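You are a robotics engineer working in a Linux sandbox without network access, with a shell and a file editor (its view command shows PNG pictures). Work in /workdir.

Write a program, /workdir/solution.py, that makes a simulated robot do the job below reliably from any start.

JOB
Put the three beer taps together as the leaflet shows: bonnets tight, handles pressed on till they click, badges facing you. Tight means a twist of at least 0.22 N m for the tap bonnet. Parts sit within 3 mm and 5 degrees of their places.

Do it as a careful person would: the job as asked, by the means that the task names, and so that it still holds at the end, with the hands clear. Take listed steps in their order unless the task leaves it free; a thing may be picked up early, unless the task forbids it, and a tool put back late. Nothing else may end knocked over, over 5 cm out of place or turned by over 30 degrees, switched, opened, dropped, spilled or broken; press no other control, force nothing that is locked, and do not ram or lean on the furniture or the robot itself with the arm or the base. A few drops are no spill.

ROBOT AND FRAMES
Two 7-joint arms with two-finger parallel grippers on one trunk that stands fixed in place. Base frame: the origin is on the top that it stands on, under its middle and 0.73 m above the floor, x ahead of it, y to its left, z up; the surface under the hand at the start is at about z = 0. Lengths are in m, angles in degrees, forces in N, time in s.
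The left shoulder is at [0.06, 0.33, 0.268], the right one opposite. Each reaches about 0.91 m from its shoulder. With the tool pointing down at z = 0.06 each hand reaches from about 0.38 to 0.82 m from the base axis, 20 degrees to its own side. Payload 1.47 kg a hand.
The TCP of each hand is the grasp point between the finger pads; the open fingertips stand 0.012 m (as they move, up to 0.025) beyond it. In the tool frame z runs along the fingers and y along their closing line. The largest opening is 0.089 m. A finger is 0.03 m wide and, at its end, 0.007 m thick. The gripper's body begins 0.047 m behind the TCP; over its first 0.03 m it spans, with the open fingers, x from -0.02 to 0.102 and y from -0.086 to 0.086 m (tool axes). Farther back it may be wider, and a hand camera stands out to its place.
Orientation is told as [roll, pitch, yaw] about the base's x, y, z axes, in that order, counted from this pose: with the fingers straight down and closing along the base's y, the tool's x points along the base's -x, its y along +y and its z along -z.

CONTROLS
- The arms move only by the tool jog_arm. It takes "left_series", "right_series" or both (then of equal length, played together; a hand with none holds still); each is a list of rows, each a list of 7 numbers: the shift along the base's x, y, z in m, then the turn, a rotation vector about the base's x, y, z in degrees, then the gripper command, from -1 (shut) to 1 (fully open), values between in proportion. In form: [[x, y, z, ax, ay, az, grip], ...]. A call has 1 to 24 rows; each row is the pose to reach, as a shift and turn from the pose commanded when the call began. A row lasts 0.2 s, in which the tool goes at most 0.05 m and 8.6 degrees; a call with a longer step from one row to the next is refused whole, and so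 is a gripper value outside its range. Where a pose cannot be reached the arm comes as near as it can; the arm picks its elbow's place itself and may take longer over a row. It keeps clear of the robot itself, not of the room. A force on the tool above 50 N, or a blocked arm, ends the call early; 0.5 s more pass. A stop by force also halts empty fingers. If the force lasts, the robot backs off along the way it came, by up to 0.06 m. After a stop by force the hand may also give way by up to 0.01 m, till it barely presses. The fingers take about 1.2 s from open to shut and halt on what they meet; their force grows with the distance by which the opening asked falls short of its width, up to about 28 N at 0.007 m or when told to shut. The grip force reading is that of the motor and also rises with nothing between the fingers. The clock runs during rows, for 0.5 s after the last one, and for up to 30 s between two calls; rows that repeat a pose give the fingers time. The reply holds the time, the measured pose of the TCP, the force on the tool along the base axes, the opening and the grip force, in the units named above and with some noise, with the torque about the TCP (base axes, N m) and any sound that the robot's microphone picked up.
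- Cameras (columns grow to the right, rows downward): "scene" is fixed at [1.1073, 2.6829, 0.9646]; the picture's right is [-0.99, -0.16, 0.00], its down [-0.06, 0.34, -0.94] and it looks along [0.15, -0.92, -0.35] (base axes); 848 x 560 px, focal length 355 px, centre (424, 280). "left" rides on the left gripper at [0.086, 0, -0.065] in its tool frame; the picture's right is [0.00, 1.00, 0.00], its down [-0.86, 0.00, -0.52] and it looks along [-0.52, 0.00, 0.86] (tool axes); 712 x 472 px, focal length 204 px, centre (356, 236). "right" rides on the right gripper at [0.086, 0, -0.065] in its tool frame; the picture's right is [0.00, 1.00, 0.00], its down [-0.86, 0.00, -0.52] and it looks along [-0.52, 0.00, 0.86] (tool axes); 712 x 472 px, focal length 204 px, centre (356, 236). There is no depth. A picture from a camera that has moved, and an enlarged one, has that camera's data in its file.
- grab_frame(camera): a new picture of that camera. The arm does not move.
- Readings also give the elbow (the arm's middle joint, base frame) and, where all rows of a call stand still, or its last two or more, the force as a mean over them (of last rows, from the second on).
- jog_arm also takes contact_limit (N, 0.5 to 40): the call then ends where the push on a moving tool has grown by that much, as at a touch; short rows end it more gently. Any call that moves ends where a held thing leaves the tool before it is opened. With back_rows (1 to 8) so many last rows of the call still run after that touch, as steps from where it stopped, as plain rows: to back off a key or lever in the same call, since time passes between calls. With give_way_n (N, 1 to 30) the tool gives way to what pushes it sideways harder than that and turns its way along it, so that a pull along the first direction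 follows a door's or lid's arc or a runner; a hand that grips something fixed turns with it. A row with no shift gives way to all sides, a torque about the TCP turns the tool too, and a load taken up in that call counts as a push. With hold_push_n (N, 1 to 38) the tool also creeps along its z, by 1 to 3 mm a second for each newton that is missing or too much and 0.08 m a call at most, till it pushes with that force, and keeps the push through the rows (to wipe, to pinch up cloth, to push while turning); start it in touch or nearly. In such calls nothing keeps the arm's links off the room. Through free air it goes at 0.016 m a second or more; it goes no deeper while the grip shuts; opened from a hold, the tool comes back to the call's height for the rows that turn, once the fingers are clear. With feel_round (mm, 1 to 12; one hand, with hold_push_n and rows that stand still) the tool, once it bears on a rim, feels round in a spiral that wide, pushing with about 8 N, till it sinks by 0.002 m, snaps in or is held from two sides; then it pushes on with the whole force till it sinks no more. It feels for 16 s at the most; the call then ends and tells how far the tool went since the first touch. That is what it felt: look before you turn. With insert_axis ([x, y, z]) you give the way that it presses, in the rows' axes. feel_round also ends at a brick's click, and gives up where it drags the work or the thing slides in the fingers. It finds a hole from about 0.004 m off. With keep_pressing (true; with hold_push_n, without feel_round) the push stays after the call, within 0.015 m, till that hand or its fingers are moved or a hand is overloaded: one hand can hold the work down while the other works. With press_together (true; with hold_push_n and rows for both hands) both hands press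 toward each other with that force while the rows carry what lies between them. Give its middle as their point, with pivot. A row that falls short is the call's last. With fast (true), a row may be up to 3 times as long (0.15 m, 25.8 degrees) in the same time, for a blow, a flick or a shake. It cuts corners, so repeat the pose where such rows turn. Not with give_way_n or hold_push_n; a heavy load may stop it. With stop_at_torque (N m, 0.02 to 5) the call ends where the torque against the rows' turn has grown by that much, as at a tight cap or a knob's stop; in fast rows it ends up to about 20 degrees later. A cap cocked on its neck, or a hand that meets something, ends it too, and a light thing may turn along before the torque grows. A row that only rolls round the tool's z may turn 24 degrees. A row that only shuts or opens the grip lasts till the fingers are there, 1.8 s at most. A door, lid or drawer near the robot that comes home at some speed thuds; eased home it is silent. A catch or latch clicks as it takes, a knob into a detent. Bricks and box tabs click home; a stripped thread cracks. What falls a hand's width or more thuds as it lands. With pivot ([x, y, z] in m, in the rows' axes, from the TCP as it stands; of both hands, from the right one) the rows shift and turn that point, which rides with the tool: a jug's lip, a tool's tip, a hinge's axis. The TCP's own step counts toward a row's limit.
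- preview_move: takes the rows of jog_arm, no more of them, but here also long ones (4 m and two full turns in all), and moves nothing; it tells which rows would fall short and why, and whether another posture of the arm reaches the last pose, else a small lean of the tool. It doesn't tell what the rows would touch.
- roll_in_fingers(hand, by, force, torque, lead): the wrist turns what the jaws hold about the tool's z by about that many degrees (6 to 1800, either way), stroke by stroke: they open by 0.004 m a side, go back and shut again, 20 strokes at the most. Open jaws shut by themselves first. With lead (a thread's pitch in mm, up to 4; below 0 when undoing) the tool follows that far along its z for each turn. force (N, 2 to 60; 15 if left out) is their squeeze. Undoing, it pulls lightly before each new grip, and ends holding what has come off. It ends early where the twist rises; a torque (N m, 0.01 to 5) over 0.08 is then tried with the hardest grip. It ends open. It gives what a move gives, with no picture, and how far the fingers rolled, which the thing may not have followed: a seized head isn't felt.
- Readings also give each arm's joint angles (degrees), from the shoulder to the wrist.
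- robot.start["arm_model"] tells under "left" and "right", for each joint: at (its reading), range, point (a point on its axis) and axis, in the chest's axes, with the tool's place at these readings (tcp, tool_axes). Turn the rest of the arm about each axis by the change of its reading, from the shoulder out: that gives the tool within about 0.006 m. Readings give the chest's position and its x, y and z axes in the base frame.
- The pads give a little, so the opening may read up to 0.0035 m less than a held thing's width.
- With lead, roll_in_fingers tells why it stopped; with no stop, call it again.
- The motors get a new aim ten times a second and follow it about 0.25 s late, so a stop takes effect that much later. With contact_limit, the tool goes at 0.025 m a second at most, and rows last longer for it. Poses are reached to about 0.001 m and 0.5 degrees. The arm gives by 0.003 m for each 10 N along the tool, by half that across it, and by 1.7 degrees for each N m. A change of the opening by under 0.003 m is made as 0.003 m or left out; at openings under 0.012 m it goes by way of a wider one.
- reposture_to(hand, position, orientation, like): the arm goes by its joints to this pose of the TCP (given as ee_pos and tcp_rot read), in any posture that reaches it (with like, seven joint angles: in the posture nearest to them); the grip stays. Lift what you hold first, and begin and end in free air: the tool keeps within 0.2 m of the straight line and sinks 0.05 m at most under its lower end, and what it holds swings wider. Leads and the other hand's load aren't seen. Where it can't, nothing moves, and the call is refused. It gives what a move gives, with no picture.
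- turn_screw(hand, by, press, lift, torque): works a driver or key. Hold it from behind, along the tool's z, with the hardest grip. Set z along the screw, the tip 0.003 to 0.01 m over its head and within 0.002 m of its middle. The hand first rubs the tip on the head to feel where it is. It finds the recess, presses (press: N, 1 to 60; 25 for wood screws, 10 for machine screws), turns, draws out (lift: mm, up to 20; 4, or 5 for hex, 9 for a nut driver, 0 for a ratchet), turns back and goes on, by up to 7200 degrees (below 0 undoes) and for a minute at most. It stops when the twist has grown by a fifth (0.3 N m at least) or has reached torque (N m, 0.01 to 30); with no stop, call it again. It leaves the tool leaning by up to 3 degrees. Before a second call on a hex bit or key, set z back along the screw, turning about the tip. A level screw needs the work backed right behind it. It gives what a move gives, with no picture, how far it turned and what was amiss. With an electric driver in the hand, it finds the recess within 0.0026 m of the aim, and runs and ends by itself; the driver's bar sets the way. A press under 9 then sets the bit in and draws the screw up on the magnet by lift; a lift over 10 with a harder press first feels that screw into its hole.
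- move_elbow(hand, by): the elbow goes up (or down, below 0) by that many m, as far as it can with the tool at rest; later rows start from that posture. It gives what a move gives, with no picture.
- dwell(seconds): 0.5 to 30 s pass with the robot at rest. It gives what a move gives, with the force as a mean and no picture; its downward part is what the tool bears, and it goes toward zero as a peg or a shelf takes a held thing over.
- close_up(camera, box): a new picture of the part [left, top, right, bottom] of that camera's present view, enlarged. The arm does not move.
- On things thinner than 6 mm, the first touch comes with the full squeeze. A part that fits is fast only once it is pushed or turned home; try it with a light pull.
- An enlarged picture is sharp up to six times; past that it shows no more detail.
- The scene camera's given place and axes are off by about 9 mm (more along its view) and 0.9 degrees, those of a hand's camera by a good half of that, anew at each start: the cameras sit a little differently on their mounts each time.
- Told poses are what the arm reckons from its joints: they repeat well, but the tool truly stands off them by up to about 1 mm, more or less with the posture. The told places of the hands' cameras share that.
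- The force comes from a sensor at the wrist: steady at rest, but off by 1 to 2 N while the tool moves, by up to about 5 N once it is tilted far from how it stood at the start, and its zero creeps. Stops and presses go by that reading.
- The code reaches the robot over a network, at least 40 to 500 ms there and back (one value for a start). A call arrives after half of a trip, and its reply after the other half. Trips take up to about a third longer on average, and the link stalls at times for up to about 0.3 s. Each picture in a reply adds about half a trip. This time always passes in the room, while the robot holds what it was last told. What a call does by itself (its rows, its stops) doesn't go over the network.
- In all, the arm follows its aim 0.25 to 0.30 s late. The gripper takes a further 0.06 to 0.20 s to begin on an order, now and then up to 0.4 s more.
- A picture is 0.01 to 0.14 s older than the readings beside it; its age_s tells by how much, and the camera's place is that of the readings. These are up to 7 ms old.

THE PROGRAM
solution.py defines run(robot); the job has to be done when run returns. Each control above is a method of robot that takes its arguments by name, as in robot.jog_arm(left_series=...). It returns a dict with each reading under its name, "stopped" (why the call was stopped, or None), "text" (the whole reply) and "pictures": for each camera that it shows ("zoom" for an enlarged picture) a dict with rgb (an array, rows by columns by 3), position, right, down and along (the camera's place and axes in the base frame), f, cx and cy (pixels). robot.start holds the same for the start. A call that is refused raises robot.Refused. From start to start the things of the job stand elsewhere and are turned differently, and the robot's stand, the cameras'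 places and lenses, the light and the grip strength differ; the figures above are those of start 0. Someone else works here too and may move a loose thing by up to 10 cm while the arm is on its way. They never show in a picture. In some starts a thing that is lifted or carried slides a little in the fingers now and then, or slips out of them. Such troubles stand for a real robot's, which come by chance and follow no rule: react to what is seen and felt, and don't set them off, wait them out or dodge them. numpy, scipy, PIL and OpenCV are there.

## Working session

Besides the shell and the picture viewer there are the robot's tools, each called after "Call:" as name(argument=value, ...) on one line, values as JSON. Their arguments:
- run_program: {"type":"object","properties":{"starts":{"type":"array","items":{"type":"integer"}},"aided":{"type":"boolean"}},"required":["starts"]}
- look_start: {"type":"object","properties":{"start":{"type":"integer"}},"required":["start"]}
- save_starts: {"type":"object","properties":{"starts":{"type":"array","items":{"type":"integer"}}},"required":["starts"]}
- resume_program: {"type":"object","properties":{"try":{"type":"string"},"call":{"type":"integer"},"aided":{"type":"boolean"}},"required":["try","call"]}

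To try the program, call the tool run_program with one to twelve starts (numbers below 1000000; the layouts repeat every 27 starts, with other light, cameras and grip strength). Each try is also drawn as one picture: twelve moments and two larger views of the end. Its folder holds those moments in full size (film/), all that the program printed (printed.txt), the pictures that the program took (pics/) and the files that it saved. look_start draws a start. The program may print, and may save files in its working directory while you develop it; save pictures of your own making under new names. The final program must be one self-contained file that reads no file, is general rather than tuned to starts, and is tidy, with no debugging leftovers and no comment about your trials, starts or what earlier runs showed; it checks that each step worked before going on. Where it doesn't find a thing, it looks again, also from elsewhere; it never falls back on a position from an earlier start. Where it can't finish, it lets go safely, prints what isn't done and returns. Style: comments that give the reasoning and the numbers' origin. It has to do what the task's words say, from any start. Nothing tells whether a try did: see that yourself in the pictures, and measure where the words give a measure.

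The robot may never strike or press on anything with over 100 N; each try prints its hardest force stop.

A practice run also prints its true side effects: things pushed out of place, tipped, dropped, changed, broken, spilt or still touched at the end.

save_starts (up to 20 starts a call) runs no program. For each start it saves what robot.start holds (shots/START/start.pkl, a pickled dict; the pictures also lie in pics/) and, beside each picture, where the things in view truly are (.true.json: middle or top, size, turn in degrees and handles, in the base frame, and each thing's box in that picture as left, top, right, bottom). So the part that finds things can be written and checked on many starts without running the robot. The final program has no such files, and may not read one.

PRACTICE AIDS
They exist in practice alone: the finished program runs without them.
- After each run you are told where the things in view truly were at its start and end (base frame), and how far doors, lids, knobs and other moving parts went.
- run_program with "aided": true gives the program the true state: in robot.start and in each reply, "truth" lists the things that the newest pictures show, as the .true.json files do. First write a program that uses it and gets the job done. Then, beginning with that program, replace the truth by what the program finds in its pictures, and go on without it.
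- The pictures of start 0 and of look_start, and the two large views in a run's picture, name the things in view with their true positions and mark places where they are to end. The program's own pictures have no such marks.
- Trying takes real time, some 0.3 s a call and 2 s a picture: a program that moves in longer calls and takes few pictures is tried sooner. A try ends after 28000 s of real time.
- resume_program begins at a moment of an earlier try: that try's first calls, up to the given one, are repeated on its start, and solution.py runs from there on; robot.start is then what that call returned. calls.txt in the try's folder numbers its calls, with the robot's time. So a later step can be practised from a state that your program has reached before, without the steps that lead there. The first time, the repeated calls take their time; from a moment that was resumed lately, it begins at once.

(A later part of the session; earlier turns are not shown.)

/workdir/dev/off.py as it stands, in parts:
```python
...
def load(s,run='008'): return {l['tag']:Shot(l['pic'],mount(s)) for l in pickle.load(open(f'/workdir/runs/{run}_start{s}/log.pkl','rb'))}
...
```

Call:
run_program(starts=[1,3,5,14], aided=true)

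```text
start 1: the program ran to its end; ended at 1212 s after 805 calls; force stops 0; side effects: none; picture: runs/024_start1/film.png
truly, at the start (base frame, m): tap piston middle [0.221, 0.345, 0.047], turned 82.0 degrees; red seal middle [0.286, 0.336, 0.013], turned 82.0 degrees; brass collar middle [0.291, 0.834, 0.014], turned 92.0 degrees; teal badge middle [0.357, 0.729, 0.048], turned 90.0 degrees; tap piston middle [0.229, 0.399, 0.047], turned 82.0 degrees; red seal middle [0.293, 0.39, 0.013], turned 82.0 degrees; brass collar middle [0.289, 0.889, 0.014], turned 92.0 degrees; orange badge middle [0.357, 0.549, 0.048], turned 90.0 degrees; tap piston middle [0.237, 0.454, 0.047], turned 82.0 degrees; red seal middle [0.301, 0.445, 0.013], turned 82.0 degrees; brass collar middle [0.287, 0.944, 0.014], turned 92.0 degrees; purple badge middle [0.357, 0.639, 0.048], turned 90.0 degrees; tap bonnet middle [0.346, 0.322, 0.019], turned 82.0 degrees; teal tap handle middle [0.223, 0.886, 0.049], turned 92.0 degrees; tap bonnet middle [0.355, 0.382, 0.019], turned 82.0 degrees; orange tap handle middle [0.221, 0.941, 0.049], turned 92.0 degrees
truly, at the end (base frame, m): tap piston middle [0.26, 0.73, 0.114], turned 92.0 degrees; red seal middle [0.26, 0.729, 0.11], turned 96.0 degrees; brass collar middle [0.26, 0.73, 0.124], turned 73.0 degrees; teal badge middle [0.19, 0.55, 0.14], turned 90.0 degrees; tap piston middle [0.26, 0.64, 0.114], turned 63.0 degrees; red seal middle [0.26, 0.64, 0.11], turned 86.0 degrees; brass collar middle [0.26, 0.64, 0.124], turned 72.0 degrees; orange badge middle [0.19, 0.64, 0.14], turned 90.0 degrees; tap piston middle [0.261, 0.55, 0.113], turned 62.0 degrees; red seal middle [0.261, 0.55, 0.11],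 turned 86.0 degrees; brass collar middle [0.261, 0.55, 0.124], turned 52.0 degrees; purple badge middle [0.19, 0.731, 0.14], turned 90.0 degrees; tap bonnet middle [0.26, 0.73, 0.107], turned 104.0 degrees; teal tap handle middle [0.261, 0.549, 0.172], turned 34.0 degrees; tap bonnet middle [0.26, 0.64, 0.107], turned 43.0 degrees; orange tap handle middle [0.26, 0.64, 0.172], turned 32.0 degrees
ck handle [ 0.25 -0.35  1.32] 0.64
===== handle right 1037.1
located handle purple [225.55 830.47   8.79] moved [ 0.44  0.2  -0.39] 0.80
grip handle yaw -123 lean 0 [ 0.15  0.03 -0.3 ] 0.0244 28.1 [ 0.2  0.2 -0.2] elbow [0.149, 0.4689, 0.5158] [-50.2, 24.0, -23.0, 114.1, 13.2, 44.3, -24.2]
held handle shift [ 2.18  0.65 -2.53] [-0.    2.41 -0.  ] 0.69 0.0244
down handle depth 19.7 of 23.3 [0.  0.  0.9] stopped in row 2 (left hand): the force on the tool changed 
   press [0.3 0.5 0. ] [-0.5 -1.   5.7] False None
   press [ 1.2  0.4 -0.5] [-0.4 -1.5  9.9] False None
   press [ 0.6  0.8 -0.4] [-0.1 -2.3 14.5] False None
   press [ 0.9  0.7 -0.5] [ 0.  -2.4 17.2] False None
   press [ 0.8  0.5 -0.7] [-0.2 -2.1 21.7] False None
   HEARD ['heard: snap']
   press [ 0.7  0.6 -1.8] [ 0.1 -1.3 24.6] True None
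clicked True
seated at [1.09 0.98 1.83]
check handle [0.11 0.22 2.33] 0.77
===== badge left 1078.2
located badge teal [357.05 728.05   8.74] moved [-0.21  0.31 -0.01] 0.56
grip badge yaw -90 lean 0 [-0.55 -0.25  0.19] 0.0079 28.1 [ 0.   0.2 -0.3] elbow [0.1571, 0.4191, 0.535] [-35.3, 16.5, -18.6, 120.9, 7.6, 43.9, 30.9]
held badge shift [ 0.56  0.49 -0.29] [-0.    0.29 -0.  ] 0.53 0.0079
     truth-minus-belief [ 0.56  0.05 -0.84] tilt 0
down badge depth 15.6 of 16.7 [0.3 0.2 2. ] None
   press [0.1 0.2 0. ] [-0.7 -2.2  7.6] False None
seated at [-0.25  0.52  1.11]
check badge [0.12 0.05 0.75] 0.72
===== badge middle 1123.7
located badge orange [356.6  548.35   8.9 ] moved [-0.03  0.99 -0.12] 0.45
grip badge yaw -90 lean 0 [ 0.2  -0.15  0.83] 0.0079 26.1 [ 0.2  0.2 -0.2] elbow [0.077, 0.346, 0.565] [-30.8, -5.8, -5.6, 148.3, -1.1, 37.7, 54.5]
held badge shift [ 4.59  0.96 -3.9 ] [0.   2.38 0.  ] 0.61 0.0079
     truth-minus-belief [-0.29 -0.53  0.7 ] tilt 0
down badge depth 16.3 of 16.8 [-0.1 -0.1 -0.1] None
   press [ 0.2  0.6 -0.8] [-0.9 -1.2  4.6] False None
seated at [ 0.19  0.45 -0.32]
check badge [0.23 0.17 0.81] 0.73
===== badge right 1169.0
located badge purple [357.04 637.67   8.26] moved [ 0.15  0.6  -0.82] 0.54
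grip badge yaw -90 lean 0 [-0.04 -0.17 -0.14] 0.0079 27.8 [ 0.   0.3 -0.4] elbow [0.116, 0.3811, 0.5561] [-33.4, 4.6, -12.6, 136.2, 1.6, 39.4, 42.6]
held badge shift [0.24 0.74 0.93] [-0.    0.14 -0.  ] 0.55 0.0079
     truth-minus-belief [ 0.39  1.15 -0.27] tilt 0
down badge depth 16.0 of 16.9 [-0.4 -0.6  2.9] None
   press [0.2 0.4 0. ] [-1.  -2.9  8.6] False None
seated at [0.2  0.31 0.9 ]
check badge [0.47 0.84 1.43] 0.70
real time 1297

start 3: the program ran to its end; ended at 1017 s after 615 calls; force stops 0; side effects: pressed on window with the arm or base; picture: runs/024_start3/film.png
truly, at the start (base frame, m): tap piston middle [0.232, 0.248, 0.047], turned 121.0 degrees; red seal middle [0.288, 0.281, 0.013], turned 121.0 degrees; brass collar middle [0.319, 0.866, 0.014], turned 100.0 degrees; teal badge middle [0.418, 0.7, 0.048], turned 80.0 degrees; tap piston middle [0.204, 0.295, 0.047], turned 121.0 degrees; red seal middle [0.259, 0.329, 0.013], turned 121.0 degrees; brass collar middle [0.31, 0.921, 0.014], turned 100.0 degrees; orange badge middle [0.389, 0.523, 0.048], turned 80.0 degrees; tap piston middle [0.175, 0.343, 0.047], turned 121.0 degrees; red seal middle [0.231, 0.376, 0.013], turned 121.0 degrees; brass collar middle [0.301, 0.975, 0.014], turned 100.0 degrees; purple badge middle [0.404, 0.612, 0.048], turned 80.0 degrees; tap bonnet middle [0.344, 0.309, 0.019], turned 121.0 degrees; teal tap handle middle [0.245, 0.91, 0.049], turned 100.0 degrees; tap bonnet middle [0.313, 0.36, 0.019], turned 121.0 degrees; orange tap handle middle [0.236, 0.964, 0.049], turned 100.0 degrees
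truly, at the end (base frame, m): teal badge middle [0.418, 0.7, 0.048], turned 80.0 degrees; tap piston middle [0.261, 0.64, 0.114], turned 144.0 degrees; orange badge middle [0.389, 0.523, 0.048], turned 80.0 degrees; tap piston middle [0.26, 0.73, 0.114], turned 131.0 degrees; red seal middle [0.26, 0.73, 0.11], turned 126.0 degrees; purple badge middle [0.404, 0.612, 0.048], turned 80.0 degrees; tap bonnet middle [0.26, 0.55, 0.108], turned 126.0 degrees; teal tap handle middle [0.245, 0.91, 0.049], turned 100.0 degrees; tap bonnet middle [0.26, 0.64, 0.108], turned 148.0 degrees; orange tap handle middle [0.236, 0.964, 0.049], turned 100.0 degrees; tap bonnet middle [0.26, 0.73, 0.108], turned 127.0 degrees; purple tap handle middle [0.254, 0.855, 0.049], turned 100.0 degrees; badge rest middle [0.404, 0.612, 0.01], turned 80.0 degrees; leaflet middle [0.062, 0.698, 0.133], turned 89.0 degrees; handle board middle [0.278, 0.915, 0.009], turned 100.0 degrees; piston board middle [0.259, 0.329, 0.009], turned 121.0 degrees
to its goal (stopped in row 1 (left hand): the arm was blocked (upper arm on something outside); the commanded pose is now the measured one) 3, -0.0003, 1.0]]
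hardest press of base, trunk or arm so far: 228 N
stops so far: 25
stopped in row 1 (left hand): the arm was blocked (upper arm on something outside); the commanded pose is now the measured one 0.0244
===== badge middle 958.6
TROUBLE badge middle the arm did not get to its goal (stopped in row 2 (left hand): the arm was blocked (upper arm on something outside); the commanded pose is now the measured one) 3, -0.0002, 1.0]]
hardest press of base, trunk or arm so far: 228 N
stops so far: 27
stopped in row 2 (left hand): the arm was blocked (upper arm on something outside); the commanded pose is now the measured one 0.0244
===== badge middle 961.4
TROUBLE badge middle the arm did not get to its goal (stopped in row 2 (left hand): the arm was blocked (upper arm on something outside); the commanded pose is now the measured one) 3, -0.0003, 1.0]]
hardest press of base, trunk or arm so far: 228 N
stops so far: 29
stopped in row 2 (left hand): the arm was blocked (upper arm on something outside); the commanded pose is now the measured one 0.0244
===== badge right 964.2
TROUBLE badge right the arm did not get to its goal (stopped in row 6 (left hand): the arm was blocked (upper arm on something outside); the commanded pose is now the measured one) 3, -0.0005, 1.0]]
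hardest press of base, trunk or arm so far: 228 N
stops so far: 30
stopped in row 6 (left hand): the arm was blocked (upper arm on something outside); the commanded pose is now the measured one 0.0244
===== badge right 972.0
TROUBLE badge right the arm did not get to its goal (stopped in row 2 (left hand): the arm was blocked (upper arm on something outside); the commanded pose is now the measured one) 4, -0.0006, 1.0]]
hardest press of base, trunk or arm so far: 228 N
stops so far: 32
stopped in row 2 (left hand): the arm was blocked (upper arm on something outside); the commanded pose is now the measured one 0.0244
===== badge right 975.9
TROUBLE badge right the arm did not get to its goal (stopped in row 2 (left hand): the arm was blocked (upper arm on something outside); the commanded pose is now the measured one) 4, -0.0005, 1.0]]
hardest press of base, trunk or arm so far: 228 N
stops so far: 34
stopped in row 2 (left hand): the arm was blocked (upper arm on something outside); the commanded pose is now the measured one 0.0244
real time 1029

start 5: the program ran to its end; ended at 1073 s after 787 calls; force stops 0; side effects: none; picture: runs/024_start5/film.png
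truly, at the start (base frame, m): tap piston middle [0.17, 0.344, 0.047], turned 63.0 degrees; red seal middle [0.228, 0.315, 0.013], turned 63.0 degrees; teal badge middle [0.356, 0.753, 0.048], turned 90.0 degrees; tap piston middle [0.194, 0.393, 0.047], turned 63.0 degrees; red seal middle [0.252, 0.364, 0.013], turned 63.0 degrees; brass collar middle [0.349, 0.921, 0.014], turned 100.0 degrees; orange badge middle [0.355, 0.573, 0.048], turned 90.0 degrees; tap piston middle [0.219, 0.442, 0.047], turned 63.0 degrees; red seal middle [0.277, 0.413, 0.013], turned 63.0 degrees; brass collar middle [0.339, 0.975, 0.014], turned 100.0 degrees; purple badge middle [0.356, 0.663, 0.048], turned 90.0 degrees; tap bonnet middle [0.281, 0.282, 0.019], turned 63.0 degrees; teal tap handle middle [0.284, 0.91, 0.049], turned 100.0 degrees; tap bonnet middle [0.308, 0.336, 0.019], turned 63.0 degrees; orange tap handle middle [0.274, 0.964, 0.049], turned 100.0 degrees; tap bonnet middle [0.335, 0.39, 0.019], turned 63.0 degrees
truly, at the end (base frame, m): tap piston middle [0.26, 0.73, 0.114], turned 72.0 degrees; red seal middle [0.26, 0.73, 0.11], turned 84.0 degrees; brass collar middle [0.26, 0.73, 0.124], turned 72.0 degrees; teal badge middle [0.19, 0.55, 0.14], turned 90.0 degrees; tap piston middle [0.26, 0.64, 0.114], turned 53.0 degrees; red seal middle [0.261, 0.64, 0.11], turned 69.0 degrees; brass collar middle [0.261, 0.64, 0.124], turned 67.0 degrees; orange badge middle [0.19, 0.64, 0.14], turned 90.0 degrees; tap piston middle [0.26, 0.55, 0.114], turned 43.0 degrees; red seal middle [0.26, 0.551, 0.11], turned 73.0 degrees; brass collar middle [0.26, 0.551, 0.124], turned 48.0 degrees; purple badge middle [0.19, 0.73, 0.14], turned 90.0 degrees; tap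 bonnet middle [0.26, 0.73, 0.108], turned 97.0 degrees; teal tap handle middle [0.261, 0.551, 0.172], turned 31.0 degrees; tap bonnet middle [0.26, 0.64, 0.107], turned 35.0 degrees; orange tap handle middle [0.261, 0.64, 0.172], turned 44.0 degrees
917, 0.55, 0.2184]
held badge shift [ 4.42  0.15 -4.75] [ 0.    2.45 -0.  ] 0.65 0.008
     truth-minus-belief [-0.55  0.09 -1.95] tilt 0
   ELBOW [-0.1391, 0.2811, 0.484] [0.191, 0.549, 0.2073]
   ELBOW [-0.1379, 0.282, 0.4849] [0.1908, 0.5504, 0.2067]
   ELBOW [-0.1389, 0.2789, 0.484] [0.1909, 0.5493, 0.2066]
   ELBOW [-0.139, 0.28, 0.4839] [0.1919, 0.5493, 0.2066]
   ELBOW [-0.1361, 0.28, 0.4869] [0.1912, 0.5495, 0.1866]
down badge depth 16.0 of 16.9 [0.1 0.2 0.8] stopped in row 2 (left hand): the force on the tool changed 
   ELBOW [-0.1351, 0.2811, 0.488] [0.1913, 0.5498, 0.1866]
   press [0.1 0.3 0. ] [-1.3 -1.8  7.3] False None
seated at [0.17 0.27 0.97]
   ELBOW [-0.1349, 0.28, 0.4871] [0.1912, 0.5497, 0.1866]
   ELBOW [-0.1349, 0.28, 0.4871] [0.1912, 0.5497, 0.1866]
   ELBOW [-0.138, 0.2781, 0.484] [0.1914, 0.5496, 0.2252]
   ELBOW [-0.147, 0.274, 0.4751] [0.191, 0.5334, 0.2491]
check badge [-0.3  -0.    0.75] 0.71
===== badge middle 977.5
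   ELBOW [-0.146, 0.275, 0.475] [0.1916, 0.5334, 0.2504]
located badge orange [355.96 572.28  10.03] moved [0.1  0.22 0.25] 0.66
grip badge yaw -90 lean 0 [-0.26  0.32 -0.01] 0.008 27.8 [0.1 0.6 0.1] elbow [0.0791, 0.362, 0.5631] [-2.5, -4.3, -36.8, 145.3, -4.4, 38.3, 54.0]
   ELBOW [-0.119, 0.314, 0.506] [0.2085, 0.5826, 0.318]
held badge shift [ 3.1   0.35 -2.41] [0.   1.68 0.  ] 0.72 0.008
     truth-minus-belief [ 0.18  0.7  -1.64] tilt 0
down badge depth 15.3 of 16.9 [-0.2  0.1  0.8] stopped in row 2 (left hand): the force on the tool changed 
   press [0.3 0.3 0. ] [-1.  -1.8  7. ] False None
   press [0.2 0.4 0. ] [-0.9 -2.4 12.5] False None
   press [0.3 0.5 0. ] [-1.7 -2.5 18. ] False None
   press [ 0.6  0.6 -0.2] [-2.  -3.5 20.3] False None
seated at [0.26 0.31 1.36]
   ELBOW [-0.12, 0.313, 0.504] [0.2085, 0.5829, 0.2243]
check badge [-0.15  0.03  0.53] 0.84
===== badge right 1017.9
located badge purple [356.38 662.14   9.8 ] moved [0.08 0.1  0.09] 0.74
grip badge yaw -90 lean 0 [ 0.22 -0.44 -0.08] 0.008 27.8 [0.5 0.3 0.1] elbow [0.153, 0.3648, 0.5491] [3.8, 11.6, -52.3, 132.3, 14.0, 41.3, 31.2]
held badge shift [ 4.64  0.   -5.32] [ 0.    2.51 -0.  ] 0.63 0.008
     truth-minus-belief [-0.34  0.36 -2.1 ] tilt 0
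down badge depth -1.4 of 16.3 [ 0.1 -0.2  1.2] stopped in row 1 (left hand): the force on the tool changed 
FELT depth 15.2 [-1.1  -1.14  1.08] 002, 1.0]] None
   press [0.5 0.5 0. ] [ 0.7 -0.6 13.3] False None
seated at [-0.6  -0.64  1.08]
check badge [ 0.77 -0.05  1.86] 0.68
real time 1165

start 14: the program ran to its end; ended at 1064 s after 777 calls; force stops 0; side effects: none; picture: runs/024_start14/film.png
truly, at the start (base frame, m): tap piston middle [0.216, 0.271, 0.047], turned 111.0 degrees; red seal middle [0.277, 0.294, 0.013], turned 111.0 degrees; brass collar middle [0.28, 0.864, 0.014], turned 87.0 degrees; teal badge middle [0.38, 0.784, 0.048], turned 95.0 degrees; tap piston middle [0.197, 0.322, 0.047], turned 111.0 degrees; red seal middle [0.257, 0.345, 0.013], turned 111.0 degrees; brass collar middle [0.283, 0.919, 0.014], turned 87.0 degrees; orange badge middle [0.396, 0.605, 0.048], turned 95.0 degrees; tap piston middle [0.177, 0.373, 0.047], turned 111.0 degrees; red seal middle [0.238, 0.397, 0.013], turned 111.0 degrees; brass collar middle [0.286, 0.974, 0.014], turned 87.0 degrees; purple badge middle [0.388, 0.695, 0.048], turned 95.0 degrees; tap bonnet middle [0.337, 0.311, 0.019], turned 111.0 degrees; teal tap handle middle [0.217, 0.923, 0.049], turned 87.0 degrees; tap bonnet middle [0.315, 0.367, 0.019], turned 111.0 degrees; orange tap handle middle [0.221, 0.978, 0.049], turned 87.0 degrees
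truly, at the end (base frame, m): tap piston middle [0.26, 0.55, 0.114], turned 147.0 degrees; red seal middle [0.261, 0.551, 0.11], turned 136.0 degrees; brass collar middle [0.261, 0.73, 0.124], turned 64.0 degrees; teal badge middle [0.191, 0.55, 0.14], turned 90.0 degrees; tap piston middle [0.261, 0.64, 0.114], turned 130.0 degrees; red seal middle [0.26, 0.64, 0.11], turned 124.0 degrees; brass collar middle [0.261, 0.64, 0.124], turned 63.0 degrees; orange badge middle [0.19, 0.64, 0.14], turned 90.0 degrees; tap piston middle [0.261, 0.73, 0.114], turned 106.0 degrees; red seal middle [0.26, 0.73, 0.11], turned 104.0 degrees; brass collar middle [0.261, 0.551, 0.124], turned 45.0 degrees; purple badge middle [0.19, 0.73, 0.14], turned 90.0 degrees; tap bonnet middle [0.26, 0.55, 0.107], turned 144.0 degrees; teal tap handle middle [0.261, 0.551, 0.172], turned 27.0 degrees; tap bonnet middle [0.26, 0.64, 0.108], turned 157.0 degrees; orange tap handle middle [0.261, 0.64, 0.172], turned 26.0 degrees
3 -0.3] [-1.  -2.2 10.6] False None
   press [ 0.8  0.9 -0.6] [-1.  -3.1 15.5] False None
   HEARD ['heard: snap']
   press [ 0.4  0.4 -1.7] [ 0.2 -1.5 18.4] True None
clicked True
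seated at [0.87 0.65 1.87]
check handle [0.15 0.6  1.51] 0.70
===== badge left 951.1
located badge teal [379.59 783.69   8.39] moved [0.14 0.4  0.5 ] 0.58
grip badge yaw -85 lean 0 [-0.09 -0.19  0.44] 0.0081 28.0 [-0.2 -0.1 -0.2] elbow [0.2089, 0.4359, 0.5031] [-26.9, 29.0, -31.3, 106.0, 18.5, 50.3, 28.2]
   ELBOW [-0.1191, 0.2579, 0.494] [0.1906, 0.5496, 0.2167]
held badge shift [ 0.63 -0.03  0.74] [-0.    0.52 -0.  ] 0.68 0.0081
     truth-minus-belief [0.41 0.3  0.01] tilt 0
   ELBOW [-0.118, 0.257, 0.495] [0.1902, 0.5488, 0.2051]
   ELBOW [-0.118, 0.2579, 0.4958] [0.1902, 0.5497, 0.2054]
   ELBOW [-0.1139, 0.259, 0.499] [0.1904, 0.5502, 0.1853]
down badge depth 16.0 of 16.7 [-0.2 -0.6  1.1] None
   ELBOW [-0.1129, 0.2602, 0.5001] [0.1906, 0.5503, 0.1853]
   press [0.2 0.1 0. ] [-2.  -3.9  9.2] False None
seated at [0.4  0.67 0.7 ]
   ELBOW [-0.113, 0.2589, 0.499] [0.1906, 0.5502, 0.1853]
   ELBOW [-0.1139, 0.259, 0.4989] [0.1903, 0.5513, 0.1855]
   ELBOW [-0.1221, 0.258, 0.492] [0.1906, 0.5506, 0.2234]
   ELBOW [-0.1299, 0.25, 0.4829] [0.1894, 0.5336, 0.2486]
check badge [-0.23  0.09 -0.21] 0.79
===== badge middle 989.3
   ELBOW [-0.1299, 0.25, 0.4829] [0.1895, 0.5336, 0.2486]
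located badge orange [395.04 604.19   8.39] moved [0.13 0.02 0.05] 0.66
grip badge yaw -85 lean 0 [0.06 0.11 0.13] 0.0081 28.1 [-0.4  0.1  0.4] elbow [0.129, 0.3699, 0.555] [-13.7, 5.8, -25.5, 135.3, 3.5, 39.4, 52.9]
held badge shift [ 4.03 -0.05 -1.49] [ 0.    2.22 -0.  ] 0.55 0.0081
     truth-minus-belief [ 0.07 -0.37 -0.09] tilt 0
down badge depth 15.6 of 16.9 [-0.3  0.6  1. ] stopped in row 2 (left hand): the force on the tool changed 
   press [0.1 0.3 0. ] [-1.  -1.7  7.3] False None
seated at [-0.03  0.61  1.24]
check badge [-0.47  0.1   1.14] 0.57
===== badge right 1026.3
located badge purple [387.04 693.79   7.9 ] moved [-0.04  0.16 -0.16] 0.64
grip badge yaw -85 lean 0 [ 0.46 -0.09 -0.17] 0.0081 27.7 [-0.5 -0.1  0. ] elbow [0.1758, 0.393, 0.535] [-15.8, 17.3, -33.2, 122.5, 13.4, 43.7, 37.3]
held badge shift [ 1.41 -0.45 -0.86] [-0.    0.77  0.  ] 0.78 0.0081
     truth-minus-belief [-0.03  1.12 -0.2 ] tilt 0
down badge depth 15.9 of 16.9 [ 0.1 -0.4  0.9] None
   press [ 0.2  0.3 -0.1] [-0.4 -2.   6.5] False None
seated at [0.06 0.39 0.9 ]
check badge [-0.03  0.35  0.78] 0.63
real time 1123
```

```bash
cd /workdir; ls runs | tail -5
```

```text
023_start0
024_start1
024_start14
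024_start3
024_start5
```

```bash
cd /workdir; grep -v "press \[" runs/024_start3/printed.txt | cut -c1-220 | grep -n -v "^hardest\|^stops so" | sed -n '1,400p' | awk 'length>0' | grep -v stroke | head -190 | tail -120
```

```text
60:grip seal yaw -180 lean 10 [-0.1   0.1   0.52] 0.022 16.8 [-1.1 -0.3  3.7] elbow [-0.0312, 0.2869, 0.548] [-20.0, -29.6, 9.8, 178.4, 4.4, 40.7, -15.5]
61:held seal shift [-0.62 -0.19  0.11] [-0.    0.83 -0.  ] 0.97 0.022
62:     truth-minus-belief [ 1.27 -1.09 -1.17] tilt 0
63:down seal depth 37.2 of 47.8 [-0.5 -0.2 -0.2] stopped in row 2 (left hand): the force on the tool changed 
64:seated at [-0.77 -0.78  0.46]
65:stem [ 1.4   1.23 47.52] 0.82
66:check seal [-0.96  0.26  0.48] 0.81
67:===== bonnet left 355.5
68:located bonnet None [344.06 309.39   9.51] moved [-0.43  0.59  0.79] 0.91
69:grip bonnet yaw -199 lean 0 [ 0.44 -0.49 -0.15] 0.0352 27.7 [-0.8  0.4  1.1] elbow [0.06, 0.314, 0.5651] [-10.9, -10.4, 16.9, 166.1, 7.4, 24.3, -20.3]
70:held bonnet shift [-0.14  0.26  1.06] [ 0.   -0.54  0.  ] 1.00 0.0352
71:     truth-minus-belief [ 0.53 -0.67 -0.85] tilt 1
72:down bonnet depth 47.6 of 47.7 [0.1 0.2 0.3] None
73:seated at [ 0.01 -0.19 -0.03]
81:twists [0.04 0.15 0.18 0.1  0.12 0.27 0.38]
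82:   ELBOW [-0.116, 0.2461, 0.493] [0.2402, 0.4811, 0.2241]
83:stem [-0.75  0.29 46.8 ] 0.95
84:check bonnet [-0.74 -0.04  0.95] 0.73
85:===== bonnet middle 509.1
86:located bonnet None [313.34 360.99   9.72] moved [0.25 0.3  1.36] 0.86
87:grip bonnet yaw -203 lean 0 [0.06 0.21 0.04] 0.0356 28.2 [-0.5 -0.1  0.2] elbow [0.028, 0.3281, 0.564] [-6.1, -16.4, -1.2, 172.3, -0.4, 23.9, -29.9]
88:held bonnet shift [-0.42 -0.13  0.11] [ 0.   -0.24 -0.  ] 1.00 0.0356
89:     truth-minus-belief [-0.02 -0.17 -1.9 ] tilt 0
90:down bonnet depth 46.3 of 46.7 [0.3 0.2 1.8] None
91:seated at [-0.07 -0.57 -1.55]
99:twists [0.15 0.44]
100:stem [ 0.89  0.68 47.11] 0.96
101:check bonnet [-0.17 -0.66  1.12] 0.76
102:===== bonnet right 657.8
103:located bonnet None [281.87 412.8    9.27] moved [ 0.02 -0.11  0.58] 0.93
104:grip bonnet yaw -175 lean 0 [-0.07 -0.2   0.19] 0.036 27.7 [-0.4  0.3  0.2] elbow [0.0019, 0.331, 0.56] [-10.7, -20.9, -13.4, 175.4, -11.7, 25.3, -7.6]
105:held bonnet shift [-0.25 -0.43  0.69] [-0.   -0.43 -0.  ] 0.98 0.036
106:down bonnet depth 47.5 of 47.5 [ 0.  -0.2  0.4] None
107:seated at [-0.42  0.38  0.06]
115:twists [0.34]
116:stem [ 0.47  0.2  46.72] 0.94
117:check bonnet [-1.2  -1.54  0.49] 0.66
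118:===== collar left 805.2
119:TROUBLE collar left the arm did not get to its goal (stopped in row 5 (left hand): the arm was blocked (upper arm on something outside); the commanded pose is now the measured one)  [0.0001, -0.0003, 1.0]]
122:stopped in row 5 (left hand): the arm was blocked (upper arm on something outside); the commanded pose is now the measured one 0.0344
123:===== collar left 809.5
124:TROUBLE collar left the arm did not get to its goal (stopped in row 2 (left hand): the arm was blocked (upper arm on something outside); the commanded pose is now the measured one) 9, -0.0004, 1.0]]
127:stopped in row 2 (left hand): the arm was blocked (upper arm on something outside); the commanded pose is now the measured one 0.0344
128:===== collar left 813.7
129:TROUBLE collar left the arm did not get to its goal (stopped in row 2 (left hand): the arm was blocked (upper arm on something outside); the commanded pose is now the measured one)  [0.0005, -0.0003, 1.0]]
132:stopped in row 2 (left hand): the arm was blocked (upper arm on something outside); the commanded pose is now the measured one 0.0344
133:===== collar middle 817.4
134:TROUBLE collar middle the arm did not get to its goal (stopped in row 2 (left hand): the arm was blocked (upper arm on something outside); the commanded pose is now the measured one) 2, -0.0002, 1.0]]
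137:stopped in row 2 (left hand): the arm was blocked (upper arm on something outside); the commanded pose is now the measured one 0.0344
138:===== collar middle 822.8
139:TROUBLE collar middle the arm did not get to its goal (stopped in row 2 (left hand): the arm was blocked (upper arm on something outside); the commanded pose is now the measured one)  [0.0003, -0.0001, 1.0]]
142:stopped in row 2 (left hand): the arm was blocked (upper arm on something outside); the commanded pose is now the measured one 0.0344
143:===== collar middle 827.1
144:TROUBLE collar middle the arm did not get to its goal (stopped in row 2 (left hand): the arm was blocked (upper arm on something outside); the commanded pose is now the measured one)  [0.0001, -0.0001, 1.0]]
147:stopped in row 2 (left hand): the arm was blocked (upper arm on something outside); the commanded pose is now the measured one 0.0344
148:===== collar right 831.2
149:TROUBLE collar right the arm did not get to its goal (stopped in row 2 (left hand): the arm was blocked (upper arm on something outside); the commanded pose is now the measured one)  [0.0002, -0.0002, 1.0]]
152:stopped in row 2 (left hand): the arm was blocked (upper arm on something outside); the commanded pose is now the measured one 0.0344
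153:===== collar right 835.3
154:TROUBLE collar right the arm did not get to its goal (stopped in row 2 (left hand): the arm was blocked (upper arm on something outside); the commanded pose is now the measured one)  [0.0002, -0.0002, 1.0]]
157:stopped in row 2 (left hand): the arm was blocked (upper arm on something outside); the commanded pose is now the measured one 0.0344
158:===== collar right 838.9
159:TROUBLE collar right the arm did not get to its goal (stopped in row 1 (left hand): the arm was blocked (upper arm on something outside); the commanded pose is now the measured one) 4, -0.0002, 1.0]]
162:stopped in row 1 (left hand): the arm was blocked (upper arm on something outside); the commanded pose is now the measured one 0.0344
163:===== handle left 859.3
164:TROUBLE handle left the arm did not get to its goal (stopped in row 2 (left hand): the arm was blocked (upper arm on something outside); the commanded pose is now the measured one) 3, -0.0002, 1.0]]
167:stopped in row 2 (left hand): the arm was blocked (upper arm on something outside); the commanded pose is now the measured one 0.0424
168:===== handle left 907.0
169:TROUBLE handle left the arm did not get to its goal (stopped in row 2 (left hand): the arm was blocked (upper arm on something outside); the commanded pose is now the measured one) 3, -0.0002, 1.0]]
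172:stopped in row 2 (left hand): the arm was blocked (upper arm on something outside); the commanded pose is now the measured one 0.0424
173:===== handle left 911.6
174:TROUBLE handle left the arm did not get to its goal (stopped in row 2 (left hand): the arm was blocked (upper arm on something outside); the commanded pose is now the measured one) 2, -0.0002, 1.0]]
177:stopped in row 2 (left hand): the arm was blocked (upper arm on something outside); the commanded pose is now the measured one 0.0424
178:===== handle middle 916.1
179:TROUBLE handle middle the arm did not get to its goal (stopped in row 2 (left hand): the arm was blocked (upper arm on something outside); the commanded pose is now the measured one) 2, -0.0002, 1.0]]
182:stopped in row 2 (left hand): the arm was blocked (upper arm on something outside); the commanded pose is now the measured one 0.0424
183:===== handle middle 920.0
184:TROUBLE handle middle the arm did not get to its goal (stopped in row 2 (left hand): the arm was blocked (upper arm on something outside); the commanded pose is now the measured one) 5, -0.0003, 1.0]]
187:stopped in row 2 (left hand): the arm was blocked (upper arm on something outside); the commanded pose is now the measured one 0.0424
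188:===== handle middle 924.2
189:TROUBLE handle middle the arm did not get to its goal (stopped in row 2 (left hand): the arm was blocked (upper arm on something outside); the commanded pose is now the measured one)  [0.0004, -0.0003, 1.0]]
192:stopped in row 2 (left hand): the arm was blocked (upper arm on something outside); the commanded pose is now the measured one 0.0424
193:===== handle right 928.3
194:TROUBLE handle right the arm did not get to its goal (stopped in row 2 (left hand): the arm was blocked (upper arm on something outside); the commanded pose is now the measured one) 5, -0.0004, 1.0]]
197:stopped in row 2 (left hand): the arm was blocked (upper arm on something outside); the commanded pose is now the measured one 0.0424
198:===== handle right 932.4
199:TROUBLE handle right the arm did not get to its goal (stopped in row 2 (left hand): the arm was blocked (upper arm on something outside); the commanded pose is now the measured one) 4, -0.0004, 1.0]]
202:stopped in row 2 (left hand): the arm was blocked (upper arm on something outside); the commanded pose is now the measured one 0.0424
203:===== handle right 936.8
204:TROUBLE handle right the arm did not get to its goal (stopped in row 3 (left hand): the arm was blocked (upper arm on something outside); the commanded pose is now the measured one) 3, -0.0004, 1.0]]
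207:stopped in row 3 (left hand): the arm was blocked (upper arm on something outside); the commanded pose is now the measured one 0.0424
208:===== badge left 942.9
209:TROUBLE badge left the arm did not get to its goal (stopped in row 3 (left hand): the arm was blocked (upper arm on something outside); the commanded pose is now the measured one) 4, -0.0003, 1.0]]
212:stopped in row 3 (left hand): the arm was blocked (upper arm on something outside); the commanded pose is now the measured one 0.0244
213:===== badge left 947.9
214:TROUBLE badge left the arm did not get to its goal (stopped in row 2 (left hand): the arm was blocked (upper arm on something outside); the commanded pose is now the measured one) 4, -0.0004, 1.0]]
217:stopped in row 2 (left hand): the arm was blocked (upper arm on something outside); the commanded pose is now the measured one 0.0244
218:===== badge left 950.8
219:TROUBLE badge left the arm did not get to its goal (stopped in row 3 (left hand): the arm was blocked; the commanded pose is now the measured one) 3, -0.0003, 1.0]]
222:stopped in row 3 (left hand): the arm was blocked; the commanded pose is now the measured one 0.0244
223:===== badge middle 955.9
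224:TROUBLE badge middle the arm did not get to its goal (stopped in row 1 (left hand): the arm was blocked (upper arm on something outside); the commanded pose is now the measured one) 3, -0.0003, 1.0]]
227:stopped in row 1 (left hand): the arm was blocked (upper arm on something outside); the commanded pose is now the measured one 0.0244
228:===== badge middle 958.6
229:TROUBLE badge middle the arm did not get to its goal (stopped in row 2 (left hand): the arm was blocked (upper arm on something outside); the commanded pose is now the measured one) 3, -0.0002, 1.0]]
232:stopped in row 2 (left hand): the arm was blocked (upper arm on something outside); the commanded pose is now the measured one 0.0244
233:===== badge middle 961.4
234:TROUBLE badge middle the arm did not get to its goal (stopped in row 2 (left hand): the arm was blocked (upper arm on something outside); the commanded pose is now the measured one) 3, -0.0003, 1.0]]
237:stopped in row 2 (left hand): the arm was blocked (upper arm on something outside); the commanded pose is now the measured one 0.0244
238:===== badge right 964.2
239:TROUBLE badge right the arm did not get to its goal (stopped in row 6 (left hand): the arm was blocked (upper arm on something outside); the commanded pose is now the measured one) 3, -0.0005, 1.0]]
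242:stopped in row 6 (left hand): the arm was blocked (upper arm on something outside); the commanded pose is now the measured one 0.0244
243:===== badge right 972.0
244:TROUBLE badge right the arm did not get to its goal (stopped in row 2 (left hand): the arm was blocked (upper arm on something outside); the commanded pose is now the measured one) 4, -0.0006, 1.0]]
247:stopped in row 2 (left hand): the arm was blocked (upper arm on something outside); the commanded pose is now the measured one 0.0244
248:===== badge right 975.9
249:TROUBLE badge right the arm did not get to its goal (stopped in row 2 (left hand): the arm was blocked (upper arm on something outside); the commanded pose is now the measured one) 4, -0.0005, 1.0]]
252:stopped in row 2 (left hand): the arm was blocked (upper arm on something outside); the commanded pose is now the measured one 0.0244
253:real time 1029
254:
```

```bash
cd /workdir; for s in 1 5 14; do echo "#### $s"; grep -n "TROUBLE\|FELT\|^stock\|colours\|^mount" runs/024_start$s/printed.txt | cut -c1-200; done; python3 - <<'E'
import pickle,collections,numpy as np
L=pickle.load(open('/workdir/runs/024_start1/log.pkl','rb'))
d=collections.defaultdict(list)
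for n,k,r in L:
    if n!='dev': d[n+str(r['pics'])].append((r['real'],len(k.get('left_series',[]))))
for n,v in d.items(): v=np.array(v); print(n,len(v),v.sum(0),v.mean(0))
E
```

```text
#### 1
1:mount 349 [ 6.5  -3.88 -6.24] [-0.05  0.06  0.18]
2:mount 2743 [ 5.96 -2.58 -7.21] [0.05 0.13 0.2 ]
6:stock [('piston', None, 220, 344, 8), ('piston', None, 236, 453, 8), ('piston', None, 228, 398, 8), ('seal', None, 300, 443, 8), ('seal', None, 293, 389, 8), ('seal', None, 285, 335, 9), ('bonnet', 
7:colours ('teal', 'orange', 'purple')
#### 5
1:mount 387 [ 4.78 12.29  6.77] [ 0.4  -0.78  0.26]
2:mount 1112 [-3.64  3.49  9.2 ] [-0.39  0.37  0.23]
3:mount 3787 [-3.65  3.54  9.12] [-0.38  0.43  0.17]
7:stock [('piston', None, 170, 343, 9), ('piston', None, 219, 441, 8), ('piston', None, 194, 392, 9), ('seal', None, 277, 412, 9), ('seal', None, 253, 363, 9), ('seal', None, 228, 313, 9), ('bonnet', 
8:colours ('teal', 'orange', 'purple')
61:FELT depth 13.2 [ 0.82 -1.63 16.82] 001, 1.0]] None
78:FELT depth 48.9 [-2.52  0.28 -2.09] 0.0, 1.0]]
284:FELT depth 15.2 [-1.1  -1.14  1.08] 002, 1.0]] None
#### 14
1:mount 286 [ 4.06  8.43 -9.5 ] [ 0.77 -1.24  0.65]
2:mount 824 [-2.22 -2.19 -6.12] [-0.04 -0.54  0.64]
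3:mount 2946 [-2.69 -2.14 -5.38] [ 0.06 -0.48  0.64]
7:stock [('piston', None, 215, 271, 8), ('piston', None, 195, 322, 8), ('piston', None, 176, 373, 8), ('seal', None, 237, 396, 8), ('seal', None, 256, 345, 9), ('seal', None, 276, 293, 8), ('bonnet', 
8:colours ('teal', 'orange', 'purple')
jog_arm[] 681 [1179.54348159 2544.        ] [1.7320756  3.73568282]
grab_frame['left'] 9 [6.44556546 0.        ] [0.71617394 0.        ]
close_up['zoom'] 97 [67.33014226  0.        ] [0.69412518 0.        ]
preview_move[] 18 [ 7.70487905 36.        ] [0.42804884 2.        ]
```

```bash
cd /workdir; python3 - <<'E'
import pickle,collections,numpy as np
np.set_printoptions(precision=3,suppress=True,linewidth=200)
L=[e for e in pickle.load(open('/workdir/runs/024_start3/log.pkl','rb')) if e[0]!='dev']
for i,(n,k,r) in enumerate(L):
    if n=='jog_arm' and 770<r.get('time',0)<815:
        print(i+1,r['time'],len(k['left_series']),np.array(r['left_ee_pos']),r['left_tcp_rot'],r['left_joint angles'],np.array(r['left_elbow']),(r['stopped'] or '')[:90])
        if r['stopped'] and 'blocked' in r['stopped'] and r['time']<810: print(np.array(k['left_series'])); print(r['text'][-300:])
S=pickle.load(open('shots/3/start.pkl','rb')); 
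import pprint; pprint.pprint(S['arm_model']['left'],width=200)
E
```

```text
489 773.4 19 [0.26  0.73  0.127] [-0.2, 0.1, 153.1] [-26.6, 4.6, -37.1, 130.6, 4.0, 45.7, -93.3] [0.104 0.387 0.557] 
490 774.5 2 [0.26  0.73  0.127] [-0.2, 0.1, 153.4] [-26.6, 4.6, -37.2, 130.6, 3.9, 45.7, -92.9] [0.104 0.387 0.557] 
491 775.8 2 [0.26  0.73  0.127] [-0.2, 0.1, 153.5] [-26.6, 4.6, -37.2, 130.6, 3.9, 45.7, -92.9] [0.104 0.387 0.557] 
492 780.8 21 [0.26  0.73  0.128] [0.1, -0.1, -58.5] [-13.3, 5.7, -50.7, 130.3, 6.4, 46.2, 53.1] [0.111 0.384 0.556] 
493 782.3 4 [0.259 0.73  0.128] [0.1, -0.2, -36.3] [-11.8, 5.9, -52.3, 130.4, 6.7, 46.2, 75.0] [0.112 0.383 0.556] 
494 783.9 2 [0.259 0.73  0.128] [-0.2, 0.2, -36.4] [-11.7, 6.1, -52.3, 130.1, 6.4, 46.5, 75.3] [0.113 0.383 0.556] 
495 784.9 1 [0.259 0.73  0.128] [-0.2, 0.2, -36.4] [-11.7, 6.1, -52.3, 130.1, 6.4, 46.5, 75.3] [0.113 0.384 0.556] 
496 787.2 19 [0.26  0.731 0.128] [-0.1, 0.3, -95.7] [-17.0, 5.3, -46.8, 130.4, 5.1, 45.8, 17.0] [0.109 0.385 0.556] stopped in row 8 (left hand): the torque grew by the amount asked; the commanded pose is n
497 788.4 2 [0.26  0.731 0.128] [-0.1, 0.1, -95.4] [-17.1, 5.5, -46.8, 130.2, 5.4, 46.1, 17.0] [0.11  0.385 0.556] 
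498 790.0 2 [0.26  0.731 0.128] [-0.1, 0.0, -95.4] [-17.2, 5.5, -46.8, 130.1, 5.5, 46.2, 16.9] [0.11  0.385 0.556] 
499 792.5 9 [0.259 0.731 0.128] [0.0, -0.2, -36.2] [-13.3, 5.8, -50.8, 130.3, 6.5, 46.2, 75.3] [0.112 0.384 0.556] 
500 794.1 2 [0.259 0.73  0.128] [-0.1, -0.2, -36.2] [-13.3, 5.9, -50.8, 130.2, 6.6, 46.4, 75.3] [0.112 0.384 0.556] 
501 795.0 1 [0.259 0.73  0.128] [0.0, -0.1, -38.0] [-13.4, 5.8, -50.6, 130.3, 6.3, 46.2, 73.7] [0.112 0.384 0.556] 
502 796.5 2 [0.259 0.73  0.128] [0.0, -0.1, -38.7] [-13.5, 5.8, -50.6, 130.3, 6.3, 46.2, 73.0] [0.112 0.384 0.556] 
503 798.5 6 [0.26  0.731 0.199] [0.0, -0.1, -38.7] [-12.6, -3.7, -50.2, 124.6, -3.3, 57.8, 80.3] [0.065 0.373 0.563] 
504 803.3 20 [0.241 0.662 0.224] [0.0, 0.4, -179.7] [2.7, -33.4, -55.6, 133.9, -28.8, 68.9, -36.6] [-0.074  0.38   0.529] 
506 805.2 4 [0.241 0.732 0.225] [0.1, -0.2, 179.9] [15.9, -22.1, -74.2, 122.0, -23.4, 66.3, -47.3] [-0.02   0.405  0.545] 
508 806.7 2 [0.241 0.732 0.224] [0.1, -0.2, 179.9] [15.8, -22.2, -74.1, 122.1, -23.5, 66.3, -47.3] [-0.02   0.405  0.545] 
509 809.5 9 [0.284 0.811 0.185] [0.4, -0.1, -157.8] [60.0, -27.4, -116.1, 105.4, -26.9, 64.8, -24.3] [0.023 0.488 0.518] stopped in row 5 (left hand): the arm was blocked (upper arm on something outside); the co
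[[ 0.014  0.024 -0.013  0.     0.     6.829 -0.235]
 [ 0.027  0.049 -0.025  0.     0.    13.658 -0.235]
 [ 0.041  0.073 -0.038  0.     0.    20.487 -0.235]
 [ 0.054  0.097 -0.05   0.     0.    27.316 -0.235]
 [ 0.068  0.121 -0.063  0.     0.    34.145 -0.235]
 [ 0.082  0.146 -0.075  0.     0.    40.974 -0.235]
 [ 0.095  0.17  -0.088  0.     0.    47.803 -0.235]
 [ 0.109  0.194 -0.1    0.     0.    54.632 -0.235]
 [ 0.109  0.194 -0.1    0.     0.    54.632 -0.235]]
0001, -0.0001, 0.2679]
chest axes: [[1.0, 0.0001, -0.0001], [-0.0001, 1.0, 0.0003], [0.0001, -0.0003, 1.0]]
hardest press of base, trunk or arm so far: 173 N
stops so far: 1
stopped in row 5 (left hand): the arm was blocked (upper arm on something outside); the commanded pose is now the measured one
512 811.2 2 [0.283 0.811 0.185] [-0.1, 0.0, -157.7] [59.7, -27.0, -115.9, 105.9, -27.1, 64.2, -24.1] [0.023 0.486 0.519] 
513 813.7 6 [0.286 0.811 0.185] [-0.6, -0.3, -157.6] [60.4, -27.0, -116.2, 105.8, -27.5, 64.3, -23.3] [0.025 0.487 0.519] stopped in row 2 (left hand): the arm was blocked (upper arm on something outside); the co
{'at': [-86.28, -13.7, -2.22, 103.51, -0.44, 90.09, 91.62],
 'axis': [[0.0, 0.0, -1.0], [-0.9979, 0.0649, 0.0], [0.0154, 0.2364, -0.9715], [-0.9996, 0.0274, -0.0092], [-0.0273, -0.9996, -0.0032], [-0.9996, 0.0273, -0.0014], [-0.0015, -0.0015, 1.0]],
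 'point': [[0.06, 0.33, 0.0], [0.06, 0.33, 0.0], [0.0555, 0.2607, 0.2847], [0.0568, 0.3117, 0.2971], [0.0654, 0.6539, 0.3757], [0.0654, 0.6539, 0.3757], [0.0676, 0.73, 0.2788]],
 'range': [[-175.0, 175.0], [-116.0, 118.0], [-175.0, 175.0], [-3.0, 181.0], [-175.0, 175.0], [-95.0, 178.0], [-175.0, 175.0]],
 'slides': [False, False, False, False, False, False, False],
 'tcp': [0.0679, 0.7302, 0.129],
 'tool_axes': [[-1.0, -0.001, -0.0015], [-0.001, 1.0, 0.0015], [0.0015, 0.0015, -1.0]]}
```

View /workdir/runs/024_start3/film.png

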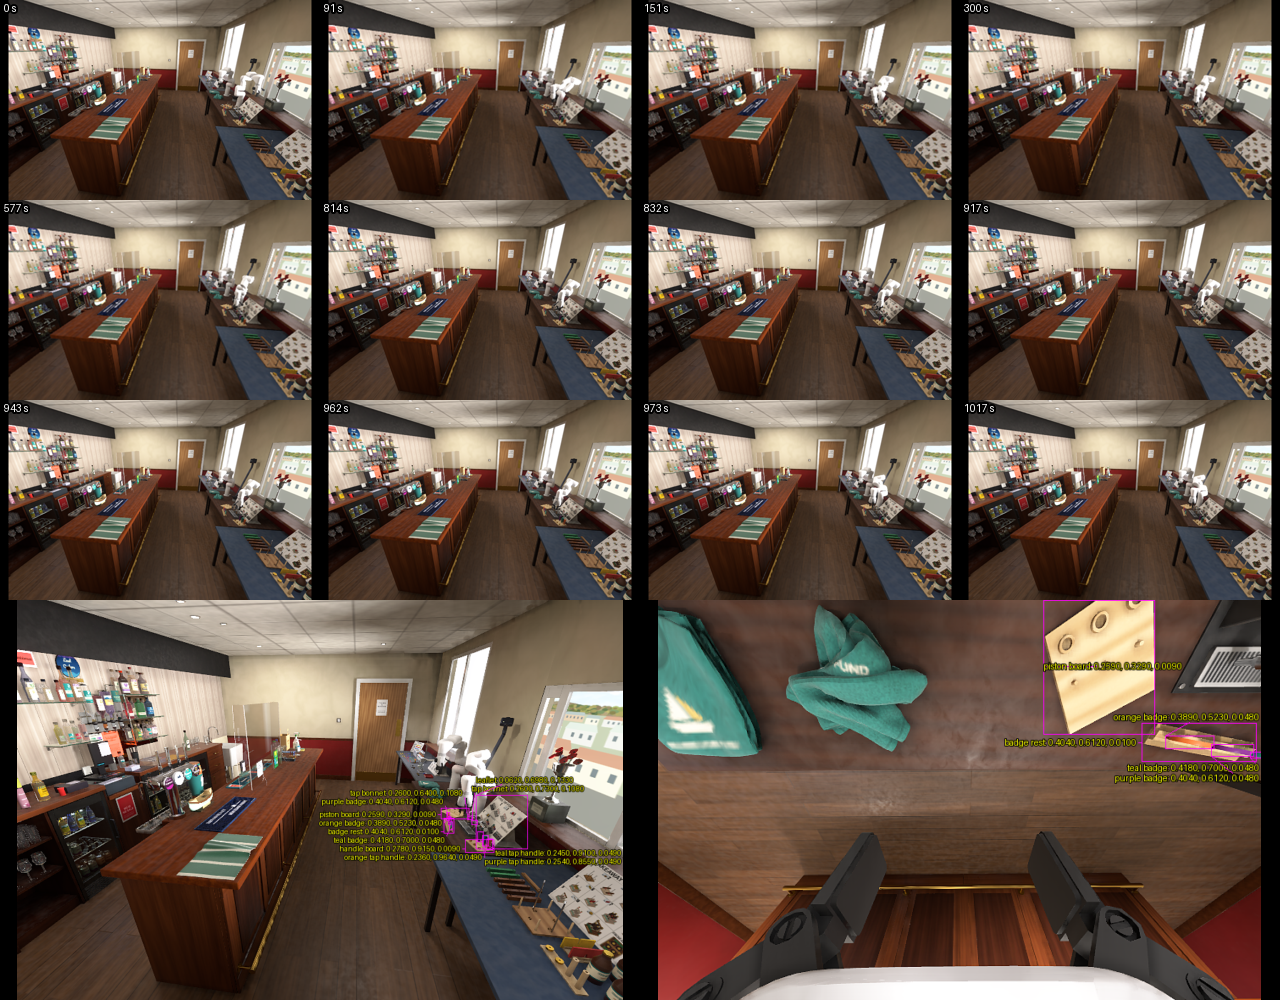

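```bash
cd /workdir; ls runs/024_start3/film runs/016_start0 | head -40; grep -n -i "block" runs/016_start0/printed.txt | head -3 | cut -c1-300; python3 - <<'E'
import pickle,numpy as np,cv2,glob
fs=sorted(glob.glob('/workdir/runs/024_start3/film/*'))
ims=[cv2.imread(f) for f in fs]; print([i.shape for i in ims][:3],fs)
out=[]
for k in (4,5,6):
    im=ims[k]; h,w=im.shape[:2]; s=w/848
    out.append(cv2.resize(im[int(150*s):int(330*s),int(600*s):int(780*s)],(430,430),interpolation=cv2.INTER_CUBIC))
cv2.imwrite('/tmp/a.png',np.hstack(out))
E
cut -c1-250 runs/016_start0/printed.txt | tail -20
```

```text
runs/016_start0:
calls.txt
film
film.png
log.pkl
pics
printed.txt
solution.py

runs/024_start3/film:
00_0s.png
01_91s.png
02_151s.png
03_300s.png
04_577s.png
05_814s.png
06_832s.png
07_917s.png
08_943s.png
09_962s.png
10_973s.png
11_1017s.png
6:turn t126 [0.2576, 0.6394, 0.1294] e [0. 0. 0.] [0. 0. 0.] F [-3.8, 11.2, -18.5] M [0.08, 0.0, 0.02] w 0.0347 27.8 ['left hand out of reach, approached as far as the arm can: row 6 (row 6: joint 7 at its end (1 is at the shoulder); short by 0.0 m and 6.0 degrees)', 'the left upper arm leant on som
[(400, 640, 3), (400, 640, 3), (400, 640, 3)] ['/workdir/runs/024_start3/film/00_0s.png', '/workdir/runs/024_start3/film/01_91s.png', '/workdir/runs/024_start3/film/02_151s.png', '/workdir/runs/024_start3/film/03_300s.png', '/workdir/runs/024_start3/film/04_577s.png', '/workdir/runs/024_start3/film/05_814s.png', '/workdir/runs/024_start3/film/06_832s.png', '/workdir/runs/024_start3/film/07_917s.png', '/workdir/runs/024_start3/film/08_943s.png', '/workdir/runs/024_start3/film/09_962s.png', '/workdir/runs/024_start3/film/10_973s.png', '/workdir/runs/024_start3/film/11_1017s.png']
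hardest press of base, trunk or arm so far: 346 N
stops so far: 1
fingers rolled: 880.0
strokes: 6 ['stopped', 'text', 'time', 'chest position', 'chest axes', 'hardest press of base, trunk or arm so far', 'stops so far', 'fingers rolled', 'strokes', 'truth', 'pictures']
   truth red seal [0.26, 0.64, 0.11] [0.105, 0.114] yaw 73.0 tilt 0
   truth tap piston [0.26, 0.64, 0.114] [0.075, 0.152] yaw 74.0 tilt 0
   truth tap bonnet [0.26, 0.64, 0.108] [0.097, 0.118] yaw 112.0 tilt 0
roll t219 [0.2606, 0.6401, 0.125] e [0. 0. 0.] [0. 0. 0.] F [-0.4, -0.1, -0.2] M [0.02, -0.05, 0.0] w 0.0532 0.2 ['hardest press of base, trunk or arm so far: 346 N', 'stops so far: 1', 'fingers rolled: 53.0', 'strokes: 2', 'stopped: the twist at the

right_elbow: [0.1241, -0.255, 0.549]
chest position: [-0.0001, -0.0, 0.2679]
chest axes: [[1.0, 0.0, 0.0], [0.0, 1.0, 0.0], [0.0, 0.0, 1.0]]
hardest press of base, trunk or arm so far: 346 N
stops so far: 1
fingers rolled: 53.0
strokes: 2
stopped: the twist at the wrist rose to the torque asked for ['stopped', 'text', 'time', 'chest position', 'chest axes', 'hardest press of base, trunk or arm so far', 'stops so far', 'fingers rolled', 'strokes', 'truth', 'pictures']
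   truth red seal [0.26, 0.639, 0.109] [0.105, 0.114] yaw 79.0 tilt 0
   truth tap piston [0.26, 0.64, 0.114] [0.075, 0.152] yaw 74.0 tilt 0
   truth tap bonnet [0.26, 0.64, 0.107] [0.097, 0.118] yaw 59.0 tilt 0
```

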